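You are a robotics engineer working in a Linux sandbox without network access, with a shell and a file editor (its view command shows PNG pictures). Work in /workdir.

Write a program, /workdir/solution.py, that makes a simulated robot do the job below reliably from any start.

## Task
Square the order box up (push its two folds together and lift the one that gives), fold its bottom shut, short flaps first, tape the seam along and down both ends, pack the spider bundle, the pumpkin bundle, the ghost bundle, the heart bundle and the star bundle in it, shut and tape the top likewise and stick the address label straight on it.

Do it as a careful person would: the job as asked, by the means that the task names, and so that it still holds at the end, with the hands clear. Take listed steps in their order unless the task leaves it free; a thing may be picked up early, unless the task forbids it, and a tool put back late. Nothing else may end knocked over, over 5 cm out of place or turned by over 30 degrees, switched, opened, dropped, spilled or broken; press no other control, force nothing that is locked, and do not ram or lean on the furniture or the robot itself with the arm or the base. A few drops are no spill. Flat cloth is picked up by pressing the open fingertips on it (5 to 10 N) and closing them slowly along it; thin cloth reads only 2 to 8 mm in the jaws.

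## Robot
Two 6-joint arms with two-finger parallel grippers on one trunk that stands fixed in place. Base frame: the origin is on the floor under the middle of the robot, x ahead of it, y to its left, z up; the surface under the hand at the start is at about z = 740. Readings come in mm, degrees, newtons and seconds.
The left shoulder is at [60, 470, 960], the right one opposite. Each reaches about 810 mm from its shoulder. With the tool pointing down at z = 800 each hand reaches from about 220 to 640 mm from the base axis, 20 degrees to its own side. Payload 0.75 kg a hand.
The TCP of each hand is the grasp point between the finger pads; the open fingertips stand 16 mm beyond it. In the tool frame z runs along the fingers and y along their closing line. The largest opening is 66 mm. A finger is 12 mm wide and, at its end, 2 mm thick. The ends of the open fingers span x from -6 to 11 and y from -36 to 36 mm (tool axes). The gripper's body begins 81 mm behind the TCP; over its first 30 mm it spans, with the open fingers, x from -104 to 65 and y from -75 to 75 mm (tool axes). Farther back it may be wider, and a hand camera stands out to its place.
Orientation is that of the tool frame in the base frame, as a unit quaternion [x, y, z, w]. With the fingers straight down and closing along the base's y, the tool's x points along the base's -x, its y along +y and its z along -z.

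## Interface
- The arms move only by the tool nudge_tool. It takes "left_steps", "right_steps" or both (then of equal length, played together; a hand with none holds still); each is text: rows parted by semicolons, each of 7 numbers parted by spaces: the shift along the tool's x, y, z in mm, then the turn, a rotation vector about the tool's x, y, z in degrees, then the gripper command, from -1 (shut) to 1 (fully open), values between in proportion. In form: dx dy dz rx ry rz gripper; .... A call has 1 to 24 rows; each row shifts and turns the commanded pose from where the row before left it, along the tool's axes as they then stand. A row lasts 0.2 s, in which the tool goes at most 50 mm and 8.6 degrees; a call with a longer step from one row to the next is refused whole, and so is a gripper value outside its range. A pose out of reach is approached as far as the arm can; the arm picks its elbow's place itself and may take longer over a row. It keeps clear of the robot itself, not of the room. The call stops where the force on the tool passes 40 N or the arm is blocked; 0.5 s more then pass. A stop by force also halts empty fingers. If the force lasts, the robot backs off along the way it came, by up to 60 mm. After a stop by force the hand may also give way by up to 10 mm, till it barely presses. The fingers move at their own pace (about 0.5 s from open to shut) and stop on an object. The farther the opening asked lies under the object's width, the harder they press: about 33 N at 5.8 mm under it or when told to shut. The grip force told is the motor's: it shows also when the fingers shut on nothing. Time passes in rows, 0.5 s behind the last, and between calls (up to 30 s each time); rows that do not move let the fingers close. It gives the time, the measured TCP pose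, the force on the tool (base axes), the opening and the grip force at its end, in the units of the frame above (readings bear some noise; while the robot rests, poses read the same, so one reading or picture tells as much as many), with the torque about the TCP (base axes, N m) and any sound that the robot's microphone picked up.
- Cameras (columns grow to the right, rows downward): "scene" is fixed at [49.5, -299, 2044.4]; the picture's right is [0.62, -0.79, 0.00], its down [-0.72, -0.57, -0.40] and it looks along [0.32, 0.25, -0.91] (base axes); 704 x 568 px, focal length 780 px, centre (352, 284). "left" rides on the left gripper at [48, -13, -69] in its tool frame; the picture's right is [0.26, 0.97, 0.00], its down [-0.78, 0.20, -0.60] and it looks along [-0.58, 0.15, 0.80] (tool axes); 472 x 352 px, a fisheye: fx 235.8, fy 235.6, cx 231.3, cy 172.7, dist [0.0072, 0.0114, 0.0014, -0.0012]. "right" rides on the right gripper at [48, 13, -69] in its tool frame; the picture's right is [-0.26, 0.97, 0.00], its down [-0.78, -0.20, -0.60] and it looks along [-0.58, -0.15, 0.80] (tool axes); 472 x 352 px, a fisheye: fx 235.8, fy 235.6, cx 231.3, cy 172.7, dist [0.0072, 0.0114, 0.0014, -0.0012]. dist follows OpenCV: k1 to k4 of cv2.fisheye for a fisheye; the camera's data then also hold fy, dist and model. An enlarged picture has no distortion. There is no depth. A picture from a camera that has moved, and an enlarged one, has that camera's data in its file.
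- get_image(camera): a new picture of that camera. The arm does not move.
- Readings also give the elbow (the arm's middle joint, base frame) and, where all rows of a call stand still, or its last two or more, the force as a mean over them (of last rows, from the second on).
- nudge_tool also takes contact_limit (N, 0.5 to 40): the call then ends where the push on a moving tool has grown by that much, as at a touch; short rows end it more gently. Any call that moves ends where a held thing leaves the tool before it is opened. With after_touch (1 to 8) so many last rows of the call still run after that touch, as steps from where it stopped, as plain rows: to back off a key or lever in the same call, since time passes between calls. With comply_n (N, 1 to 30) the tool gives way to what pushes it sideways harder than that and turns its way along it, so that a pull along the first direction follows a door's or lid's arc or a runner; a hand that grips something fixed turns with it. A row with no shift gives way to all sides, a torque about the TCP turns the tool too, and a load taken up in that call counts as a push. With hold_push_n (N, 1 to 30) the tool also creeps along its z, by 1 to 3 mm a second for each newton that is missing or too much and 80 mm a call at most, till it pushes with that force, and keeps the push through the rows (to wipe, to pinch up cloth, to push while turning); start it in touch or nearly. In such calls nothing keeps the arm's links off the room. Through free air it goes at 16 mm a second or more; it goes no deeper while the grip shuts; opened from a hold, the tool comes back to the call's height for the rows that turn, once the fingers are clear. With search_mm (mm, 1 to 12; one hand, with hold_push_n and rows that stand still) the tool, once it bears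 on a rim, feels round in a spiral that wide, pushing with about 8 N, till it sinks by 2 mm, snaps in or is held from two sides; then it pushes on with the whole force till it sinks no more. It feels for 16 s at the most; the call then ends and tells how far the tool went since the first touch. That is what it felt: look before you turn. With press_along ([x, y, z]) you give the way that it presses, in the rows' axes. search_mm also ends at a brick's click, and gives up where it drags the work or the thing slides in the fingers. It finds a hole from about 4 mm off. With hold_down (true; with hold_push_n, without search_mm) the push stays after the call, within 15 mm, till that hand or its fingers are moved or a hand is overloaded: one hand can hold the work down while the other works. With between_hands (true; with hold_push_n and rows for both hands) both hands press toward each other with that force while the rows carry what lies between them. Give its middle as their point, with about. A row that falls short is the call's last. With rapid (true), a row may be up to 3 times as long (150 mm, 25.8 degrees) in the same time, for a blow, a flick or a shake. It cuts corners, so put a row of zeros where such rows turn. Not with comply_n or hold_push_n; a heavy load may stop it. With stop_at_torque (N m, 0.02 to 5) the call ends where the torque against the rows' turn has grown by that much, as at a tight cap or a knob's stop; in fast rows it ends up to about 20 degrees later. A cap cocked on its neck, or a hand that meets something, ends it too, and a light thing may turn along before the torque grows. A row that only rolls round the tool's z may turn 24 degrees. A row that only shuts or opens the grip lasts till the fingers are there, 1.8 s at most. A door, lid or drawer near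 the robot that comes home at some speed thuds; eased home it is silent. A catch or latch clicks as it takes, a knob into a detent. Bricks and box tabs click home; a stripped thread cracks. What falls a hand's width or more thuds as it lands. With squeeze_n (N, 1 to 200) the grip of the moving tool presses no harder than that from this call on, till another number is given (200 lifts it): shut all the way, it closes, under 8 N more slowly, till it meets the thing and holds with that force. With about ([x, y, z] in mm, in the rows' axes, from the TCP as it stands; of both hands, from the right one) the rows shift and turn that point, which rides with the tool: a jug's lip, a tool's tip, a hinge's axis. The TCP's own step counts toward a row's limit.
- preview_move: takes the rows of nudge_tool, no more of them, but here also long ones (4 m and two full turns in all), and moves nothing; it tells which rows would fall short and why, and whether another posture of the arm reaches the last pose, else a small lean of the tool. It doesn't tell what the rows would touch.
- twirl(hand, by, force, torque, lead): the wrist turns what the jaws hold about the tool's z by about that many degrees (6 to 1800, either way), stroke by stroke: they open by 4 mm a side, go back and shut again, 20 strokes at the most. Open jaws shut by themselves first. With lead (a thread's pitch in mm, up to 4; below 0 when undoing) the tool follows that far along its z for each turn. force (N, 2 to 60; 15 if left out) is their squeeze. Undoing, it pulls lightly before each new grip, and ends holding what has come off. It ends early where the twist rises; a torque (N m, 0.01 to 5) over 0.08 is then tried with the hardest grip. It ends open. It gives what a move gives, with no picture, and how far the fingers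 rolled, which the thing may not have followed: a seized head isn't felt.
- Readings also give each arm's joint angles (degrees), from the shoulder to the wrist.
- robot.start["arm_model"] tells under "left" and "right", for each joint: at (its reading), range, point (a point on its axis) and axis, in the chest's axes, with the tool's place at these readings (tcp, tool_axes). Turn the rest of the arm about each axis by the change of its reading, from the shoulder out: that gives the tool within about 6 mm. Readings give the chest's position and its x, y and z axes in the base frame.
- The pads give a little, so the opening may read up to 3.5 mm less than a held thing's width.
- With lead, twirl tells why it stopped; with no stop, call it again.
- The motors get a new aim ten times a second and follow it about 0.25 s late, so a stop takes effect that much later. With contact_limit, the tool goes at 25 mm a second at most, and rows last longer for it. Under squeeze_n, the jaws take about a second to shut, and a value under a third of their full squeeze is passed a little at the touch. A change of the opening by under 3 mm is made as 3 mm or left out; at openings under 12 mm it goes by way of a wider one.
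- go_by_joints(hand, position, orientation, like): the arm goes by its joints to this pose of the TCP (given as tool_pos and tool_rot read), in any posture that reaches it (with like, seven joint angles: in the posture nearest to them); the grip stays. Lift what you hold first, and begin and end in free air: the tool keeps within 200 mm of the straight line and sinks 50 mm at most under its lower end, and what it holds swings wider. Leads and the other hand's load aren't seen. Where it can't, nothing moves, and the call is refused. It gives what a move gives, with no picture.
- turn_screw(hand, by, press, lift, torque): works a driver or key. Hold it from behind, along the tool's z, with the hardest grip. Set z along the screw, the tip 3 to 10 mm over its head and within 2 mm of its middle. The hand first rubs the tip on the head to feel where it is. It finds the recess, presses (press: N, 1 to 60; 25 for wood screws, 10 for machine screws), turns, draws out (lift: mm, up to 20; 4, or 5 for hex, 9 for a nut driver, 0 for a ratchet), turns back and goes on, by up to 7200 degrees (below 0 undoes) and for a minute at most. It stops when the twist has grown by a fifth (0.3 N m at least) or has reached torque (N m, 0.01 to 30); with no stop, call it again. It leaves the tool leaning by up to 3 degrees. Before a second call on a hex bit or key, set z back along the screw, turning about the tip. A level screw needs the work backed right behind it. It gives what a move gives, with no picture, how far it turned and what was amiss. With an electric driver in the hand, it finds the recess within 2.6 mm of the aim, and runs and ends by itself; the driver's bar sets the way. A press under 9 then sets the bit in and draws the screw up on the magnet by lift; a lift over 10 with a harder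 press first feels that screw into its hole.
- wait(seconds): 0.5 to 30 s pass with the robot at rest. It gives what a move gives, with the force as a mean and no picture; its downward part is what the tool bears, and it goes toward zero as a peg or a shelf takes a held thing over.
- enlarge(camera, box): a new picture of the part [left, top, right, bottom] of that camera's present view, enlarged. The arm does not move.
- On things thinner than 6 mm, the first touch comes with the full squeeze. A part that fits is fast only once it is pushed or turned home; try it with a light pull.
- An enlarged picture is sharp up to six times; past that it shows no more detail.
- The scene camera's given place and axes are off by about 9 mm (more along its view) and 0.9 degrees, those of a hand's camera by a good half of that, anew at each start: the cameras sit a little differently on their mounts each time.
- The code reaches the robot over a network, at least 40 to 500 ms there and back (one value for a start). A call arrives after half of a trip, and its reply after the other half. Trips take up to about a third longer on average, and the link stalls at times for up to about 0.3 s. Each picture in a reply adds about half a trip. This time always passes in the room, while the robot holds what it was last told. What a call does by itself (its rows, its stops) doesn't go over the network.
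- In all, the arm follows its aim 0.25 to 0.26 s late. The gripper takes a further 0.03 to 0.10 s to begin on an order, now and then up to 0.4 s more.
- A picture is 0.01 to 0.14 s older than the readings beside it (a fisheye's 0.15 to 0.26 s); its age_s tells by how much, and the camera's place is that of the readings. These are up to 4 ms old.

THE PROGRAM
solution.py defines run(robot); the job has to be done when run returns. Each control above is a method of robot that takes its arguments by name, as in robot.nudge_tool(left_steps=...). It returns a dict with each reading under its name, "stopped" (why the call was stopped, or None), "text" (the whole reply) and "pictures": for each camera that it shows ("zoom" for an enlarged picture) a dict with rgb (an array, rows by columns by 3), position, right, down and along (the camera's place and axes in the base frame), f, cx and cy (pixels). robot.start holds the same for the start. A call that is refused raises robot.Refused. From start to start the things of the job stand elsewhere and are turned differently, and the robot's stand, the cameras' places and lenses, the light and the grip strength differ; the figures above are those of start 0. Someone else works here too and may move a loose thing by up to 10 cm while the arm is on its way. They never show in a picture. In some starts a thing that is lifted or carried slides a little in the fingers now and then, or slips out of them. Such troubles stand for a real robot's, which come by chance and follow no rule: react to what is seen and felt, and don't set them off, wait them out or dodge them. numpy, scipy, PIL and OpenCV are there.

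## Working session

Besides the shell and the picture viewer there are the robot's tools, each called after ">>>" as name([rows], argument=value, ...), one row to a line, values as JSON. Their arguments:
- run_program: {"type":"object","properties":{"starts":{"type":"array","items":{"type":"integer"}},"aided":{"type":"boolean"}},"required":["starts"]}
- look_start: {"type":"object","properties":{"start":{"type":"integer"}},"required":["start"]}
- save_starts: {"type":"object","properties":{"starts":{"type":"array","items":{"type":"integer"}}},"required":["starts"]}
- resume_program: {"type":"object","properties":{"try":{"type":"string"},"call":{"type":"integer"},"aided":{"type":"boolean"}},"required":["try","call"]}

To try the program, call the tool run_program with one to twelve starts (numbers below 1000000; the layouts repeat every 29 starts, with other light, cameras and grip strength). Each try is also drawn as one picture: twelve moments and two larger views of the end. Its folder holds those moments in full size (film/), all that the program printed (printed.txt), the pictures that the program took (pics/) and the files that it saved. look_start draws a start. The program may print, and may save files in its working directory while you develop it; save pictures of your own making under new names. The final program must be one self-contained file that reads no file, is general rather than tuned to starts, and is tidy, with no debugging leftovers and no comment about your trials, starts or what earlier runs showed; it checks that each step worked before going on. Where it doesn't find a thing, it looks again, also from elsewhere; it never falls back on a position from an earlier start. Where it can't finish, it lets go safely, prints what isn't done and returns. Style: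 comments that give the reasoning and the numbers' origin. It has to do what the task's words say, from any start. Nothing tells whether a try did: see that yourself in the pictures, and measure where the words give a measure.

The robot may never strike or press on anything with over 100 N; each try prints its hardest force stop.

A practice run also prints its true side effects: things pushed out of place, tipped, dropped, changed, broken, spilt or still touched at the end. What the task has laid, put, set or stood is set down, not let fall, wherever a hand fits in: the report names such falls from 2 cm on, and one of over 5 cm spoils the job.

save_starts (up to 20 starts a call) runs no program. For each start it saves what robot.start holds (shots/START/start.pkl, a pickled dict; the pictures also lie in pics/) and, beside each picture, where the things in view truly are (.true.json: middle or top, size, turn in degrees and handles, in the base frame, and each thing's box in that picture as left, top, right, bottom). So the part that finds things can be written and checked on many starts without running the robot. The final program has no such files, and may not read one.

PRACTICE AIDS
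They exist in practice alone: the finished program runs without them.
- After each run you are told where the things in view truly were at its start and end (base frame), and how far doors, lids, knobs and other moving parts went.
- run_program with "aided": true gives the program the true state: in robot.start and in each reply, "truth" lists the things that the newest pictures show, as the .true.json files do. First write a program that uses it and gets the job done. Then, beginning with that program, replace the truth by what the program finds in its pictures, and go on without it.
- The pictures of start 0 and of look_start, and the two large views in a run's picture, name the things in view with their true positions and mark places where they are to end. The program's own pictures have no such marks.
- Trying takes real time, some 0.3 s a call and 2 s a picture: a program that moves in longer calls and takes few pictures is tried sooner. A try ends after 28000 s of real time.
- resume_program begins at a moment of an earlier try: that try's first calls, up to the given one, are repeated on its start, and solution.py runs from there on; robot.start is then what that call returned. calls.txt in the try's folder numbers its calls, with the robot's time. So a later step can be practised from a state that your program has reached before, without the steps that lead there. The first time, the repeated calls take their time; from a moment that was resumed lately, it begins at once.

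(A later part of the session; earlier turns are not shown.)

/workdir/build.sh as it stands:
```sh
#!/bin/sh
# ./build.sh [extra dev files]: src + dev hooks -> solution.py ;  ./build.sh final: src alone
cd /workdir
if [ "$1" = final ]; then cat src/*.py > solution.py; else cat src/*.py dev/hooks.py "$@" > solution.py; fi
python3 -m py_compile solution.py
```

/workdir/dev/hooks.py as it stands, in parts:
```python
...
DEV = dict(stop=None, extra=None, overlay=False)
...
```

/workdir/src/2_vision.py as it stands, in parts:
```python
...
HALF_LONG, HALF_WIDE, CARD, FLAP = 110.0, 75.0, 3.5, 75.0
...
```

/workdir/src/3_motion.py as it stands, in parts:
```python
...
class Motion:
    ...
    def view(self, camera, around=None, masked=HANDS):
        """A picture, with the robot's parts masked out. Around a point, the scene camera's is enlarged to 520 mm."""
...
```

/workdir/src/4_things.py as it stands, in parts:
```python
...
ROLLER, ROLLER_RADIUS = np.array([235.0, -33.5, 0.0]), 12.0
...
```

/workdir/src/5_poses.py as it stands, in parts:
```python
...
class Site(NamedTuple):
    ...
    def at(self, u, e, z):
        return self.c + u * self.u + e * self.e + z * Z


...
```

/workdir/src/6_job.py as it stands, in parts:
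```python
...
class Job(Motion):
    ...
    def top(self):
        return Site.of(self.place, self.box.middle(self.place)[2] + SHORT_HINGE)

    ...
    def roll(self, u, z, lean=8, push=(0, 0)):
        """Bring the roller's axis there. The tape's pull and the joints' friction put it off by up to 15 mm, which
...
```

View /workdir/v/a.png

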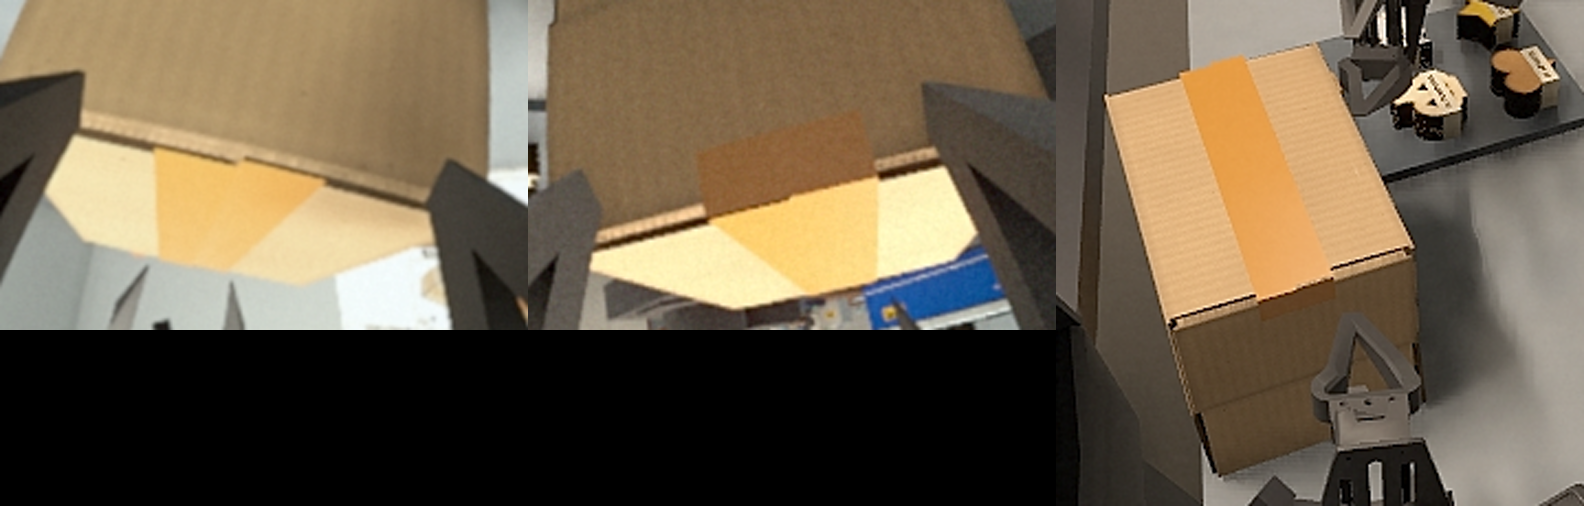

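```bash
cd /workdir && cat > dev/s.py <<'E'
DEV['stop']=10
def extra(job):
    wall = HALF_LONG + CARD + ROLLER_RADIUS
    L=-25
    for F in (3,5,7,9,12):
        job.roll(wall + 10, -60, L)
        job.roll(wall, -60, L, push=(-F, 0))
        job.roll(wall, -22, L, push=(-F, 0)); heard=job.sounds
        job.roll(wall + 14, -22, L)
        job.view('scene', job.top.at(100,0,-30))
        if heard or job.sounds: break
DEV['extra']=extra
E
./build.sh dev/s.py
```

```text
(no output)
```

>>> resume_program(try="055_start12", call=184, aided=true)

```text
start 12: the program ran to its end; ended at 388 s after 45 calls; force stops 0; side effects: order carton back bottom is still touched; order carton front bottom is still touched; tape gun is still touched; picture: runs/058_start12/film.png
truly, at the start (base frame, mm): order box middle [480.0, -113.0, 742.0], turned -96.0 degrees; spider bundle middle [350.0, 157.0, 769.0], turned 104.0 degrees; order box inside top [440.0, -109.0, 818.0], turned -96.0 degrees; pumpkin bundle middle [450.0, 133.0, 769.0], turned 104.0 degrees; ghost bundle middle [428.0, 224.0, 769.0], turned 104.0 degrees; heart bundle middle [543.0, 155.0, 769.0], turned 104.0 degrees; star bundle middle [520.0, 246.0, 769.0], turned 104.0 degrees; address label middle [610.0, -295.0, 815.0], turned -96.0 degrees; order picking board middle [442.0, 179.0, 747.0], turned 104.0 degrees; order box left bottom flap middle [404.0, -70.0, 748.0], turned to 0.0 degrees (shut 90.0, open 0.0); order box front bottom flap middle [396.0, -105.0, 742.0], turned to 0.0 degrees (shut 90.0, open 0.0); order box left wall middle [483.0, -78.0, 748.0], turned to 2.0 degrees (shut 90.0, open 0.0); order box back bottom flap middle [381.0, -254.0, 751.0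], turned to 0.0 degrees (shut 90.0, open 0.0); order box right bottom flap middle [382.0, -289.0, 744.0], turned to -0.0 degrees (shut 90.0, open 0.0); order box back wall middle [465.0, -262.0, 751.0], turned to 178.0 degrees (shut 90.0, open 0.0); order box left top flap middle [563.0, -86.0, 748.0], turned to 0.0 degrees (shut 90.0, open 0.0)
truly, at the end (base frame, mm): order box middle [303.0, -140.0, 861.0], turned -39.0 degrees; spider bundle middle [350.0, 157.0, 769.0], turned 104.0 degrees; order box inside top [351.0, -80.0, 901.0], turned -39.0 degrees; pumpkin bundle middle [450.0, 133.0, 769.0], turned 104.0 degrees; ghost bundle middle [428.0, 224.0, 769.0], turned 104.0 degrees; heart bundle middle [543.0, 155.0, 769.0], turned 104.0 degrees; star bundle middle [520.0, 246.0, 769.0], turned 104.0 degrees; address label middle [610.0, -295.0, 815.0], turned -96.0 degrees; order box left bottom flap middle [293.0, -31.0, 903.0], turned to 90.0 degrees (shut 90.0, open 0.0); order box back bottom flap middle [372.0, -47.0, 907.0], turned to 90.3 degrees (shut 90.0, open 0.0); order box front bottom flap middle [327.0, -110.0, 907.0], turned to 90.3 degrees (shut 90.0, open 0.0); red tape gun middle [543.0, -235.0, 992.0], turned 143.0 degrees; order box left wall middle [263.0, -8.0, 861.0], turned to 91.5 degrees (shut 90.0, open 0.0); order box back wall middle [396.0, -18.0, 861.0], turned to 88.5 degrees (shut 90.0, open 0.0); order box right bottom flap middle [406.0, -126.0, 903.0], turned to 90.0 degrees (shut 90.0, open 0.0); order box right wall middle [436.0, -149.0, 861.0], turned to 91.5 degrees (shut 90.0, open 0.0)
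truly, parts that move: order box left bottom flap turns from 90 (shut) to 0 (open) degrees: 0 at the start, 0 to 90 on the way, 90 at the end; order box front bottom flap turns from 90 (shut) to 0 (open) degrees: 0 at the start, 0 to 90.3 on the way, 90.3 at the end; order box left wall turns from 90 (shut) to 0 (open) degrees: 2 at the start, 2 to 91.5 on the way, 91.5 at the end; order box back bottom flap turns from 90 (shut) to 0 (open) degrees: 0 at the start, 0 to 90.3 on the way, 90.3 at the end; order box right bottom flap turns from 90 (shut) to 0 (open) degrees: -0 at the start, -0 to 90 on the way, 90 at the end; order box back wall turns from 90 (shut) to 0 (open) degrees: 178 at the start, 88.5 to 178 on the way, 88.5 at the end; order box left top flap turns from 90 (shut) to 0 (open) degrees: 0 at the start, 0 to 0 on the way, 0 at the end; order box right wall turns from 90 (shut) to 0 (open) degrees: 91.5 at the start, 91.5 to 91.5 on the way, 91.5 at the end
mismatch [ 0.  -0.1  0.1] 345.5
184 resumed /workdir/runs/055_start12/state_184_345.5.pkl
11@195
```

```bash
cd /workdir && ./lg 058 200 'zzz' | grep -E 'roll \(|fit|FAIL|STOP|stand |=====|roller|gun \[' | sed 's/ boxoff \[[^]]*\]//' | cut -c1-170; ls runs/058_start12/pics | grep zoom.png | tr '\n' ' '
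```

```text
184 ===== 10 t0
189 gunfit False 176 0.48 [-7.2 -7.3 -6.9 -0.8 1.3 -1.3]
190 roller [106.8 -5.5 40.7] true [103.3 -5.8 36.8]
193 gunfit False 178 0.54 [0.9 -0.3 1.2 -0.5 0.1 0.4]
194 roller [98.1 -1.6 25.8] true [94.5 -1.5 24.1]
198 roll (135.5, -60, -25, (0, 0)) [136.1 0.9 -63.9] [-6.1 2.4 5.5] true [133.4 -0.1 -63.4] []
201 roll (125.5, -60, -25, (-3, 0)) [120.5 0.3 -59.4] [-6.1 6.7 8.1] true [126.2 -2.4 -64.9] []
203 roll (125.5, -22, -25, (-3, 0)) [119.9 2.1 -24.2] [-6.1 6.6 9.6] true [124.1 0.1 -29.4] []
206 roll (139.5, -22, -25, (0, 0)) [139. 3.2 -23.4] [-6.7 3.1 7. ] true [144.1 2.4 -30. ] []
209 roll (135.5, -60, -25, (0, 0)) [136.2 3.5 -57.8] [-7.1 2. 5.5] true [141.8 2. -63.6] []
212 roll (125.5, -60, -25, (-5, 0)) [110.3 0.3 -57. ] [-7.1 7.4 5.1] true [123.2 -0.9 -68.1] []
214 roll (125.5, -22, -25, (-5, 0)) [110.3 0.8 -24.6] [-7.1 8.2 6.9] true [124.2 -0.6 -37.1] []
217 roll (139.5, -22, -25, (0, 0)) [140.7 3.4 -23.6] [-6.5 3.3 5.4] true [153.4 1.1 -35.2] []
220 roll (135.5, -60, -25, (0, 0)) [135.9 3. -58.9] [-6.7 2.6 4.6] true [148.6 1. -69.9] []
223 roll (125.5, -60, -25, (-7, 0)) [108.2 -0.5 -56.8] [-6.7 8.7 2.6] true [123.4 -2.9 -69.9] []
225 roll (125.5, -22, -25, (-7, 0)) [107.7 0.4 -26.4] [-6.7 9.8 5.7] true [124.1 -2.6 -40.7] ['rip']
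228 roll (139.5, -22, -25, (0, 0)) [141.1 5.2 -24.6] [-5.9 2.4 5.6] true [153.5 2.8 -35.2] []
229_zoom.png 233_zoom.png 247_zoom.png 258_zoom.png 269_zoom.png 
```

```bash
cd /workdir && ls && wc -l src/*.py dev/*.py
```

```text
__pycache__
build.sh
dev
lg
mont.py
pics
runs
shots
solution.py
src
start0
v
   205 src/1_base.py
   423 src/2_vision.py
   254 src/3_motion.py
    67 src/4_things.py
   120 src/5_poses.py
   510 src/6_job.py
    40 dev/an_ident.py
    66 dev/base.py
   135 dev/bot0.py
   239 dev/bot1.py
    27 dev/c1.py
    34 dev/cal1.py
    30 dev/cal2.py
    21 dev/dry.py
    32 dev/e1.py
    20 dev/e2.py
    29 dev/e3.py
   115 dev/fit0.py
    16 dev/g1.py
    14 dev/g2.py
    13 dev/gun.py
   102 dev/hooks.py
    39 dev/o1.py
    18 dev/o2.py
    19 dev/o3.py
     9 dev/o4.py
    12 dev/o5.py
    11 dev/o6.py
    10 dev/o7.py
    28 dev/o8.py
     2 dev/o9.py
    22 dev/off.py
    19 dev/p1.py
     9 dev/q1.py
    12 dev/q2.py
    10 dev/q3.py
     6 dev/q4.py
    18 dev/q5.py
    29 dev/q6.py
    10 dev/q7.py
     9 dev/q8.py
    17 dev/reach.py
    12 dev/s.py
    22 dev/t1.py
    12 dev/t10.py
     6 dev/t11.py
    24 dev/t2.py
    25 dev/t3.py
    21 dev/t4.py
    22 dev/t5.py
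    21 dev/t6.py
    23 dev/t7.py
    33 dev/t8.py
    22 dev/t9.py
    49 dev/tb.py
    12 dev/top.py
    29 dev/truecam.py
    21 dev/vis.py
  3175 total
```

```bash
cd /workdir && cat src/1_base.py src/3_motion.py
```

```text
import itertools
import math
import re
from typing import NamedTuple

import cv2
import numpy as np
from scipy.spatial.transform import Rotation

X, Y, Z = np.eye(3)
ZERO = np.zeros(3)
HANDS = ('left', 'right')
TABLE = 740.0


class Trouble(Exception):
    """A step did not go as planned."""


class OutOfReach(Trouble):
    """No posture of the arm gives a pose; nothing has moved."""


# ---------------------------------------------------------------- geometry

def norm(v):
    return np.linalg.norm(v, axis=-1)


def unit(v):
    v = np.asarray(v, float)
    return v / norm(v)[..., None]


def sin(deg):
    return np.sin(np.radians(deg))


def cos(deg):
    return np.cos(np.radians(deg))


def wrap(deg, period=360):
    return (deg + period / 2) % period - period / 2


def heading(deg):
    return np.array([cos(deg), sin(deg), 0.0])


def yaw_of(v):
    return math.degrees(math.atan2(v[1], v[0]))


def level(v):
    return np.asarray(v, float) * [1, 1, 0]


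def turn(vector):
    """The rotation matrix of a rotation vector."""
    return cv2.Rodrigues(np.radians(np.asarray(vector, float)))[0]


def turn_of(R):
    """The rotation vector of a rotation matrix."""
    return np.degrees(Rotation.from_matrix(R).as_rotvec())


def spin(axis, deg):
    """Rotation matrices about the coordinate axis 0, 1 or 2, for any array of angles."""
    i, j = (axis + 1) % 3, (axis + 2) % 3
    R = np.zeros(np.shape(deg) + (3, 3))
    R[..., axis, axis] = 1
    R[..., i, i] = R[..., j, j] = cos(deg)
    R[..., j, i], R[..., i, j] = sin(deg), -sin(deg)
    return R


def frame(z, x=None, y=None):
    """Tool axes with the fingers along z, and x or y as near as may be to the one given."""
    z = unit(z)
    y = unit(np.cross(z, x if y is None else np.cross(y, z)))
    return np.column_stack([np.cross(y, z), y, z])


def leaning(*leans):
    """The fingers' direction when the wrist leans from the vertical by (level direction, angle) pairs."""
    return unit(-Z - sum(d * sin(a) / cos(a) for d, a in leans))


class Pose(NamedTuple):
    """A pose of the point between the fingertips, the opening (None: as it is) and the push to exert."""
    p: np.ndarray
    R: np.ndarray
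    gap: float = None
    push: np.ndarray = ZERO

    def moved(self, shift):
        return self._replace(p=self.p + shift)

    def but(self, **changes):
        return self._replace(**changes)

    def toward(self, other, t):
        return Pose(self.p + (other.p - self.p) * t, self.R @ turn(t * turn_of(self.R.T @ other.R)),
                    self.gap if other.gap is None else other.gap, self.push + (other.push - self.push) * t)

    def steps_to(self, other, mm, deg):
        return math.ceil(max(norm(other.p - self.p) / mm, norm(turn_of(self.R.T @ other.R)) / deg, 1))


class Solids(NamedTuple):
    """Cuboids: their middles, axes and half sizes."""
    middle: np.ndarray
    axes: np.ndarray
    half: np.ndarray

    @staticmethod
    def of(items):
        return Solids(*(np.array(column, float) for column in zip(*items)))

    def placed(self, p, R):
        return Solids(p + self.middle @ R.T, R @ self.axes, self.half)

    def plus(self, other):
        return Solids(*(np.concatenate(pair) for pair in zip(self, other)))

    def distance(self, points):
        """From each point to the nearest cuboid; below 0 inside."""
        out = np.abs((points.reshape(-1, 3) - self.middle[:, None]) @ self.axes) - self.half[:, None]
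        return (norm(np.maximum(out, 0)) + np.minimum(out.max(-1), 0)).min(0).reshape(points.shape[:-1])

    def depth(self, eye, rays):
        """How far each ray goes to the first cuboid; infinite if it misses them all."""
        start = (eye - self.middle)[:, None] @ self.axes
        along = rays.reshape(-1, 3) @ self.axes + 1e-12
        a, b = (-self.half[:, None] - start) / along, (self.half[:, None] - start) / along
        enter, leave = np.minimum(a, b).max(-1), np.maximum(a, b).min(-1)
        return np.where((enter < leave) & (enter > 0), enter, np.inf).min(0).reshape(rays.shape[:-1])


# ---------------------------------------------------------------- the arms' build

# Lengths and ranges as robot.start["arm_model"] gives them. The fingertips are 16 mm beyond the TCP.
SIDE = {'left': 1, 'right': -1}
SHOULDER = {hand: np.array([60.0, 470.0 * SIDE[hand], 960.0]) for hand in HANDS}
UPPER_ARM, FOREARM, TIP, HAND = np.array([60.0, 0.0, 300.0]), 300.0, 16.0, 215.7
# The wrist's bend is kept on its positive side: rows that pass through zero there shift the command.
RANGE = np.array([[-175, 175], [-104, 70], [2, 178], [-175, 175], [6, 126], [-175, 175]], float)
TOOL_AXES = spin(1, 90)
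OPEN = 66.0


def links(hand, q):
    """Elbow, wrist, fingertip and tool axes for any array of six joint angles."""
    s = -SIDE[hand]
    upper = spin(2, s * q[..., 0]) @ spin(1, q[..., 1])
    lower = upper @ spin(1, q[..., 2] - 90)
    R = lower @ spin(0, s * q[..., 3]) @ spin(1, q[..., 4]) @ spin(0, s * q[..., 5]) @ TOOL_AXES
    elbow = SHOULDER[hand] + upper @ UPPER_ARM
    wrist = elbow + FOREARM * lower[..., 0]
    return elbow, wrist, wrist + HAND * R[..., 2], R


def forward(hand, q):
    return Pose(*links(hand, q)[2:])


def inverse(hand, pose):
    """The joint angles for a pose, or None where the arm is too short (5 mm are kept in hand)."""
    s, upper, offset = -SIDE[hand], norm(UPPER_ARM), yaw_of(UPPER_ARM[[2, 0]])
    w = pose.p - HAND * pose.R[:, 2] - SHOULDER[hand]
    d = norm(w)
    if not 120 < d < upper + FOREARM - 5:
        return None
    q1 = math.degrees(math.acos(w[2] / d) - math.acos((upper ** 2 + d * d - FOREARM ** 2) / (2 * upper * d))) - offset
    q2 = 180 + offset - math.degrees(math.acos((upper ** 2 + FOREARM ** 2 - d * d) / (2 * upper * FOREARM)))
    M = (spin(2, yaw_of(w)) @ spin(1, q1 + q2 - 90)).T @ pose.R @ TOOL_AXES.T
    return np.array([s * yaw_of(w), q1, q2, s * yaw_of([-M[2, 0], M[1, 0]]),
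                     math.degrees(math.acos(np.clip(M[0, 0], -1, 1))), s * yaw_of([M[0, 2], M[0, 1]])])


def spare(q):
    """Degrees to the nearest end of a joint's range."""
    return -math.inf if q is None else float(np.minimum(q - RANGE[:, 0], RANGE[:, 1] - q).min())


# The hand as balls (x, y, z, radius; tool axes, from the fingertips), after the spans in its description:
# a finger (y from its pad), then the rail, the fisheye camera, the second camera, motor and wrist.
FINGER_BALLS = np.array([[0, 1, -5, 6], [2, 5, -18, 9], [5, 10, -34, 12], [7, 16, -52, 17], [9, 18, -76, 20]], float)
BODY_BALLS = np.array([[0, y, -119, 23] for y in (-53, -26, 0, 26, 53)]
                      + [[46, 0, -94, 25], [-45, 0, -145, 18], [-86, 0, -132, 26], [0, 0, -155, 40], [0, 0, -212, 40]], float)


def balls(hand, q, gap, load=None):
    """Middles and radii of balls that cover the arm, its hand and what that holds."""
    elbow, wrist, p, R = links(hand, q)
    finger = FINGER_BALLS + [0, gap / 2, 0, 0]
    tool = np.vstack([finger, finger * [1, -1, 1, 1], BODY_BALLS] + ([] if load is None else [load]))
    t = np.linspace(0.14, 1, 7)[:, None]
    arm = [a[..., None, :] + (b - a)[..., None, :] * t for a, b in ((wrist, elbow), (elbow, SHOULDER[hand]))]
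    middles = np.concatenate([p[..., None, :] + tool[:, :3] @ np.swapaxes(R, -1, -2), *arm], axis=-2)
    return middles, np.r_[tool[:, 3], [38] * 7, [52] * 7]


# ---------------------------------------------------------------- moving

# The joints are soft. From comparing commands with readings: each stays behind its command by a dead band
# (degrees), sags under the arm's weight (degrees), and gives way to a load by its stiffness (N m / rad).
DEAD_BAND = np.array([0.13, 0.92, 0.5, 0.2, 0.2, 0.35])
SAG = np.array([0.0, 0.85, 0.3, 0.0, 0.1, 0.0])
STIFFNESS = np.array([150.0, 265.0, 170.0, 70.0, 40.0, 12.0])
# Corners of a finger (tool axes, from the tip of its pad), to tell where it shows in its own camera.
FINGER_HULL = np.array([[x, y, z] for z, xs, back in ((1, (-7, 7), 4), (-46, (-9, 24), 22), (-64, (-10, 31), 42), (-101, (-12, 42), 50))
                        for x in xs for y in (-1, back)], float)
# A hand camera's place, and the middle of what it sees past the fingers (tool axes, from the fingertips).
CAMERA = {hand: (np.array([48, -13 * side, -85]), unit([-0.4, 0.1 * side, 0.9])) for hand, side in SIDE.items()}


class Row(NamedTuple):
    """One step of an arm: the pose meant, its joint readings, the lead over friction, and the pose commanded."""
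    aim: Pose
    joints: np.ndarray
    lead: np.ndarray
    command: Pose


class Arm:
    def __init__(self, hand, rig, reply):
        self.hand, self.rig = hand, rig
        self.load = None            # balls round what it holds
        self.contact = ZERO         # where it pushes, in the tool's axes from the fingertips
        self.read(reply)
        self.restart(self.width)

    def read(self, reply):
        R = Rotation.from_quat(reply[self.hand + '_tool_rot']).as_matrix()
        q = np.delete(np.array(reply[self.hand + '_joint angles'], float), 2)
        # The pose is told more finely than the joints.
        fine = inverse(self.hand, Pose(reply[self.hand + '_tool_pos'] + TIP * R[:, 2], R))
        self.q = fine if fine is not None and np.abs(fine - q).max() < 0.3 else q
        self.width = reply[self.hand + '_width']
        self.force = np.array(reply[self.hand + '_wrist_force'], float)

    def restart(self, gap, sag=SAG):
        """Take the command, which is never told, to be what holds the arm where it is."""
        self.sag = SAG.copy()
        self.row = Row(self.pose.but(gap=gap), self.q, np.zeros(6), forward(self.hand, self.q - sag))

    @property
    def pose(self):
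        return self.rig.tool(self.hand, self.q)

    @property
    def aim(self):
        """The last pose asked for, by the newest estimate of the rig."""
        return self.rig.tool(self.hand, self.row.joints).but(gap=self.row.aim.gap, push=self.row.aim.push)

    def balls(self, q=None, gap=None):
        return balls(self.hand, (self.q if q is None else q) + self.rig.x[Rig.PART[self.hand][:6]],
                     self.row.aim.gap if gap is None else gap, self.load)

    def reaches(self, *poses, degrees=5):
        joints = [self.rig.joints(self.hand, pose) for pose in poses]
        return all(spare(q) > degrees for q in joints) and (np.abs(np.diff(joints, axis=0)) < 120).all()

    def row_to(self, aim, last, q=None):
        """Command beyond the aim by the dead band, against the sag, and by what the push will bend the arm."""
        q = self.rig.joints(self.hand, aim) if q is None else q
        if spare(q) < 1.5 or np.abs(q - last.joints).max() > 90:
            raise OutOfReach(f'the {self.hand} hand cannot get to {aim.p.round()}')
        lead = np.clip(last.lead + 8 * (q - last.joints), -DEAD_BAND, DEAD_BAND)
        _, _, p, R = links(self.hand, q + 0.01 * np.eye(7, 6))
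        point = p + R @ self.contact
        torque = (point[:6] - point[6]) @ aim.push / 1000 / math.radians(0.01)
        return Row(aim, q, lead, forward(self.hand, q + lead - self.sag + np.degrees(torque / STIFFNESS)))

    def learn(self):
        """After a move through free air, what is left between aim and reading is sag."""
        self.sag = self.sag + 0.8 * (self.q - self.row.joints)
        if np.abs(self.sag - SAG).max() > 3.5:
            self.restart(self.row.aim.gap)


class Stopped(Trouble):
    """The robot ended a call early, by force or because something left the fingers."""


class Motion:
    """Both arms, moved in true coordinates."""

    def __init__(self, robot, rig):
        self.robot, self.rig = robot, rig
        self.arm = {hand: Arm(hand, rig, robot.start) for hand in HANDS}
        self.overview = View('scene', robot.start['pictures']['scene'])
        self.sounds = []
        self.random = np.random.default_rng(0)

    def call(self, name, **arguments):
        reply = getattr(self.robot, name)(**arguments)
        if 'left_tool_pos' in reply:
            for arm in self.arm.values():
                arm.read(reply)
        self.sounds += re.findall(r'heard: (.*)', reply['text'])
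        return reply

    def go(self, mm=25, deg=6, rest=0, touching=False, **paths):
        """Move one hand or both in straight lines through a pose or a list of poses, by so many mm and degrees a row."""
        paths = {hand: [path] if isinstance(path, Pose) else path for hand, path in paths.items()}
        rows = {hand: [self.arm[hand].row._replace(aim=self.arm[hand].aim)] for hand in paths}
        for goals in zip(*paths.values()):
            starts = [rows[hand][-1].aim for hand in paths]
            # A push grows by 5 N a row at the most.
            n = max(max(a.steps_to(b, mm, deg), math.ceil(norm(b.push - a.push) / 5)) for a, b in zip(starts, goals))
            for hand, a, b in zip(paths, starts, goals):
                for k in range(1, n + 1):
                    rows[hand].append(self.arm[hand].row_to(a.toward(b, k / n), rows[hand][-1]))
        self.play({hand: path[1:] + path[-1:] * rest for hand, path in rows.items()}, touching)

    def play(self, paths, touching):
        """Send rows, split where a step would pass the robot's limits of 50 mm and 8.6 degrees."""
        steps, last = [], {hand: self.arm[hand].row for hand in paths}
        for rows in zip(*paths.values()):
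            n = max(last[hand].command.steps_to(row.command, 45, 8.4) for hand, row in zip(paths, rows))
            steps += [{hand: row._replace(command=last[hand].command.toward(row.command, k / n))
                       for hand, row in zip(paths, rows)} for k in range(1, n + 1)]
            last = steps[-1]
        for first in range(0, len(steps), 24):
            text = {hand: [] for hand in paths}
            for step in steps[first:first + 24]:
                for hand, row in step.items():
                    a, b = self.arm[hand].row.command, row.command
                    shift = a.R.T @ (b.p - a.p - TIP * (b.R[:, 2] - a.R[:, 2]))
                    grip = np.clip(2 * row.aim.gap / OPEN - 1, -1, 1)
                    text[hand].append(' '.join(f'{v:.3f}' for v in (*shift, *turn_of(a.R.T @ b.R), grip)))
                    self.arm[hand].row = row
            reply = self.call('nudge_tool', **{hand + '_steps': '; '.join(rows) for hand, rows in text.items()})
            if reply['stopped']:
                for hand in paths:
                    self.arm[hand].restart(self.arm[hand].row.aim.gap, sag=0)
                raise Stopped(reply['stopped'])
        if not touching:
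            for hand in paths:
                self.arm[hand].learn()

    def settle(self, *hands, mm=1.5):
        """Take up what the last move through free air has left over. A joint that went too far backs off and comes
        again from the same side: turning it round would bring in its friction twice, and that is not known so well."""
        for _ in range(3):
            paths = {}
            for arm in (self.arm[hand] for hand in hands):
                if norm(arm.pose.p - arm.aim.p) > mm:
                    row, need = arm.row._replace(aim=arm.aim), arm.row.joints - arm.q
                    over = (row.lead * need < 0) & (np.abs(row.lead) > 0.7 * DEAD_BAND)
                    row = row._replace(lead=np.where(over, row.lead, np.clip(row.lead + 8 * need, -DEAD_BAND, DEAD_BAND)))
                    back = arm.row_to(row.aim, row, row.joints - 0.3 * over * np.sign(row.lead))
                    paths[arm.hand] = [back, back, *[arm.row_to(row.aim, back, row.joints)] * 2]
            if paths:
                self.play(paths, False)

    def grip(self, **gaps):
        """Open or shut, and give the fingers their half second and the 0.4 s by which they may start late."""
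        self.go(rest=3, touching=True, **{hand: self.arm[hand].aim.but(gap=gap) for hand, gap in gaps.items()})

    def clearance(self, hand, q, things, gap=None):
        """For each posture, the least gap from the arm to the things and to the other arm."""
        middles, radii = self.arm[hand].balls(q, gap)
        others, other_radii = self.arm['right' if hand == 'left' else 'left'].balls()
        between = (norm(middles[..., None, :] - others) - other_radii).min(-1) - 15
        return (np.minimum(things.distance(middles[..., :-3, :]), between[..., :-3]) - radii[:-3]).min(-1)

    def route(self, hand, goal, things, gap):
        """Joint postures from here to the goal that keep clear of the things: straight, else by one or two random stops."""
        start = self.arm[hand].row.joints
        ends = self.clearance(hand, np.array([start, goal]), things, gap)

        def line(a, b):
            return np.linspace(a, b, int(np.abs((b - a) / [2, 2, 2.5, 4, 4, 5]).max()) + 2)[1:]

        def clear(path):
            # 25 mm are kept, but near the ends no more than these have.
            away = [np.abs((path - end) * [1, 1, 1, 0.4, 0.5, 0.2]).max(1) for end in (start, goal)]
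            need = np.minimum(25, np.minimum(ends[0] - 3 + away[0], ends[1] - 3 + away[1]))
            return (self.clearance(hand, path, things, gap) > need).all()

        def by(*stops):
            points = [start, *stops, goal]
            return np.vstack([line(a, b) for a, b in zip(points, points[1:])])

        def stop(near, scale):
            raised = near + scale * (self.random.normal(size=6) * [15, 10, 12, 20, 15, 20] + [0, -12, -8, 0, 0, 0])
            return np.clip(raised, RANGE[:, 0] + 5, RANGE[:, 1] - 5)

        if clear(by()):
            return by()
        for scale in (0.4, 0.7, 1.0, 1.5, 2.0):
            tries = [by(stop(start + (goal - start) * self.random.random(), scale)) for _ in range(25)]
            tries += [by(stop(start, scale), stop(goal, scale)) for _ in range(25)]
            for path in sorted(tries, key=len):
                if clear(path):
                    return path
        raise OutOfReach(f'the {hand} hand finds no free way')

    def travel(self, hand, pose, things, pace=2):
        """Go to a pose by the joints, round the things. The path has a posture every 2 degrees; pace of them make a row."""
        arm, goal = self.arm[hand], self.rig.joints(hand, pose)
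        if spare(goal) < 2:
            raise OutOfReach(f'the {hand} hand cannot get to {pose.p.round()}')
        gap = arm.row.aim.gap if pose.gap is None else pose.gap
        rows = [arm.row]
        for q in self.route(hand, goal, things, max(gap, arm.row.aim.gap))[::-pace][::-1]:
            rows.append(arm.row_to(self.rig.tool(hand, q).but(gap=gap), rows[-1], q))
        self.play({hand: rows[1:] + rows[-1:]}, False)

    def vantage(self, hand, target, distance, things, wish=None, steep=40):
        """A free pose whose camera looks down on the target, at least so steeply.

        Of many drawn by lot it takes the one nearest to the wished wrist angles, else to the present posture.
        """
        camera, sight = CAMERA[hand]
        found = []
        for R in Rotation.random(3000, random_state=1).as_matrix():
            if (R @ sight)[2] < -sin(steep) and R[2, 2] < -0.3:
                pose = Pose(target - R @ (camera + distance * sight), R, OPEN)
                q = self.rig.joints(hand, pose)
                if spare(q) > 8:
                    cost = norm((q - self.arm[hand].q) * [2, 2, 2, 1, 1, 0.6]) if wish is None else norm(q[3:] - wish)
                    found.append((cost, q, pose))
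        for _, q, pose in sorted(found, key=lambda item: item[0]):
            if self.clearance(hand, q, things, OPEN) > 30:
                return pose
        raise OutOfReach(f'the {hand} hand finds no place to look at {target.round()} from')

    def view(self, camera, around=None, masked=HANDS):
        """A picture, with the robot's parts masked out. Around a point, the scene camera's is enlarged to 520 mm."""
        if camera == 'scene' and around is not None:
            whole = self.overview
            middle = whole.pixels(around, self.rig.eye(whole))
            half = 260 * whole.focal[0] / norm(around - whole.told.p) * np.array([1, 0.81])
            middle = np.clip(middle, half, whole.free.shape[::-1] - half)
            reply = self.call('enlarge', camera=camera, box=[round(v) for v in (*(middle - half), *(middle + half))])
        else:
            reply = self.call('get_image', camera=camera)
        view = View(camera, next(iter(reply['pictures'].values())))
        if camera != 'scene':
            arm = self.arm[camera]
            view.joints, read = arm.q, forward(camera, arm.q)
            for side in (-1, 1):
                corners = (FINGER_HULL + [0, arm.width / 2, 0]) * [1, side, 1]
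                edges = corners[:, None, None] + (corners[None, :, None] - corners[:, None, None]) * np.linspace(0, 1, 6)[:, None]
                view.hide(read.p + edges.reshape(-1, 3) @ read.R.T, 13)
            view.free[view.rays(np.stack(np.indices(view.free.shape)[::-1], axis=-1)) @ view.told.R[:, 2] < cos(58)] = 0
        view.eye = self.rig.eye(view)
        for hand in set(masked) - {camera}:
            middles, radii = self.arm[hand].balls()
            view.hide_balls(middles, radii + 14)
        return view
```

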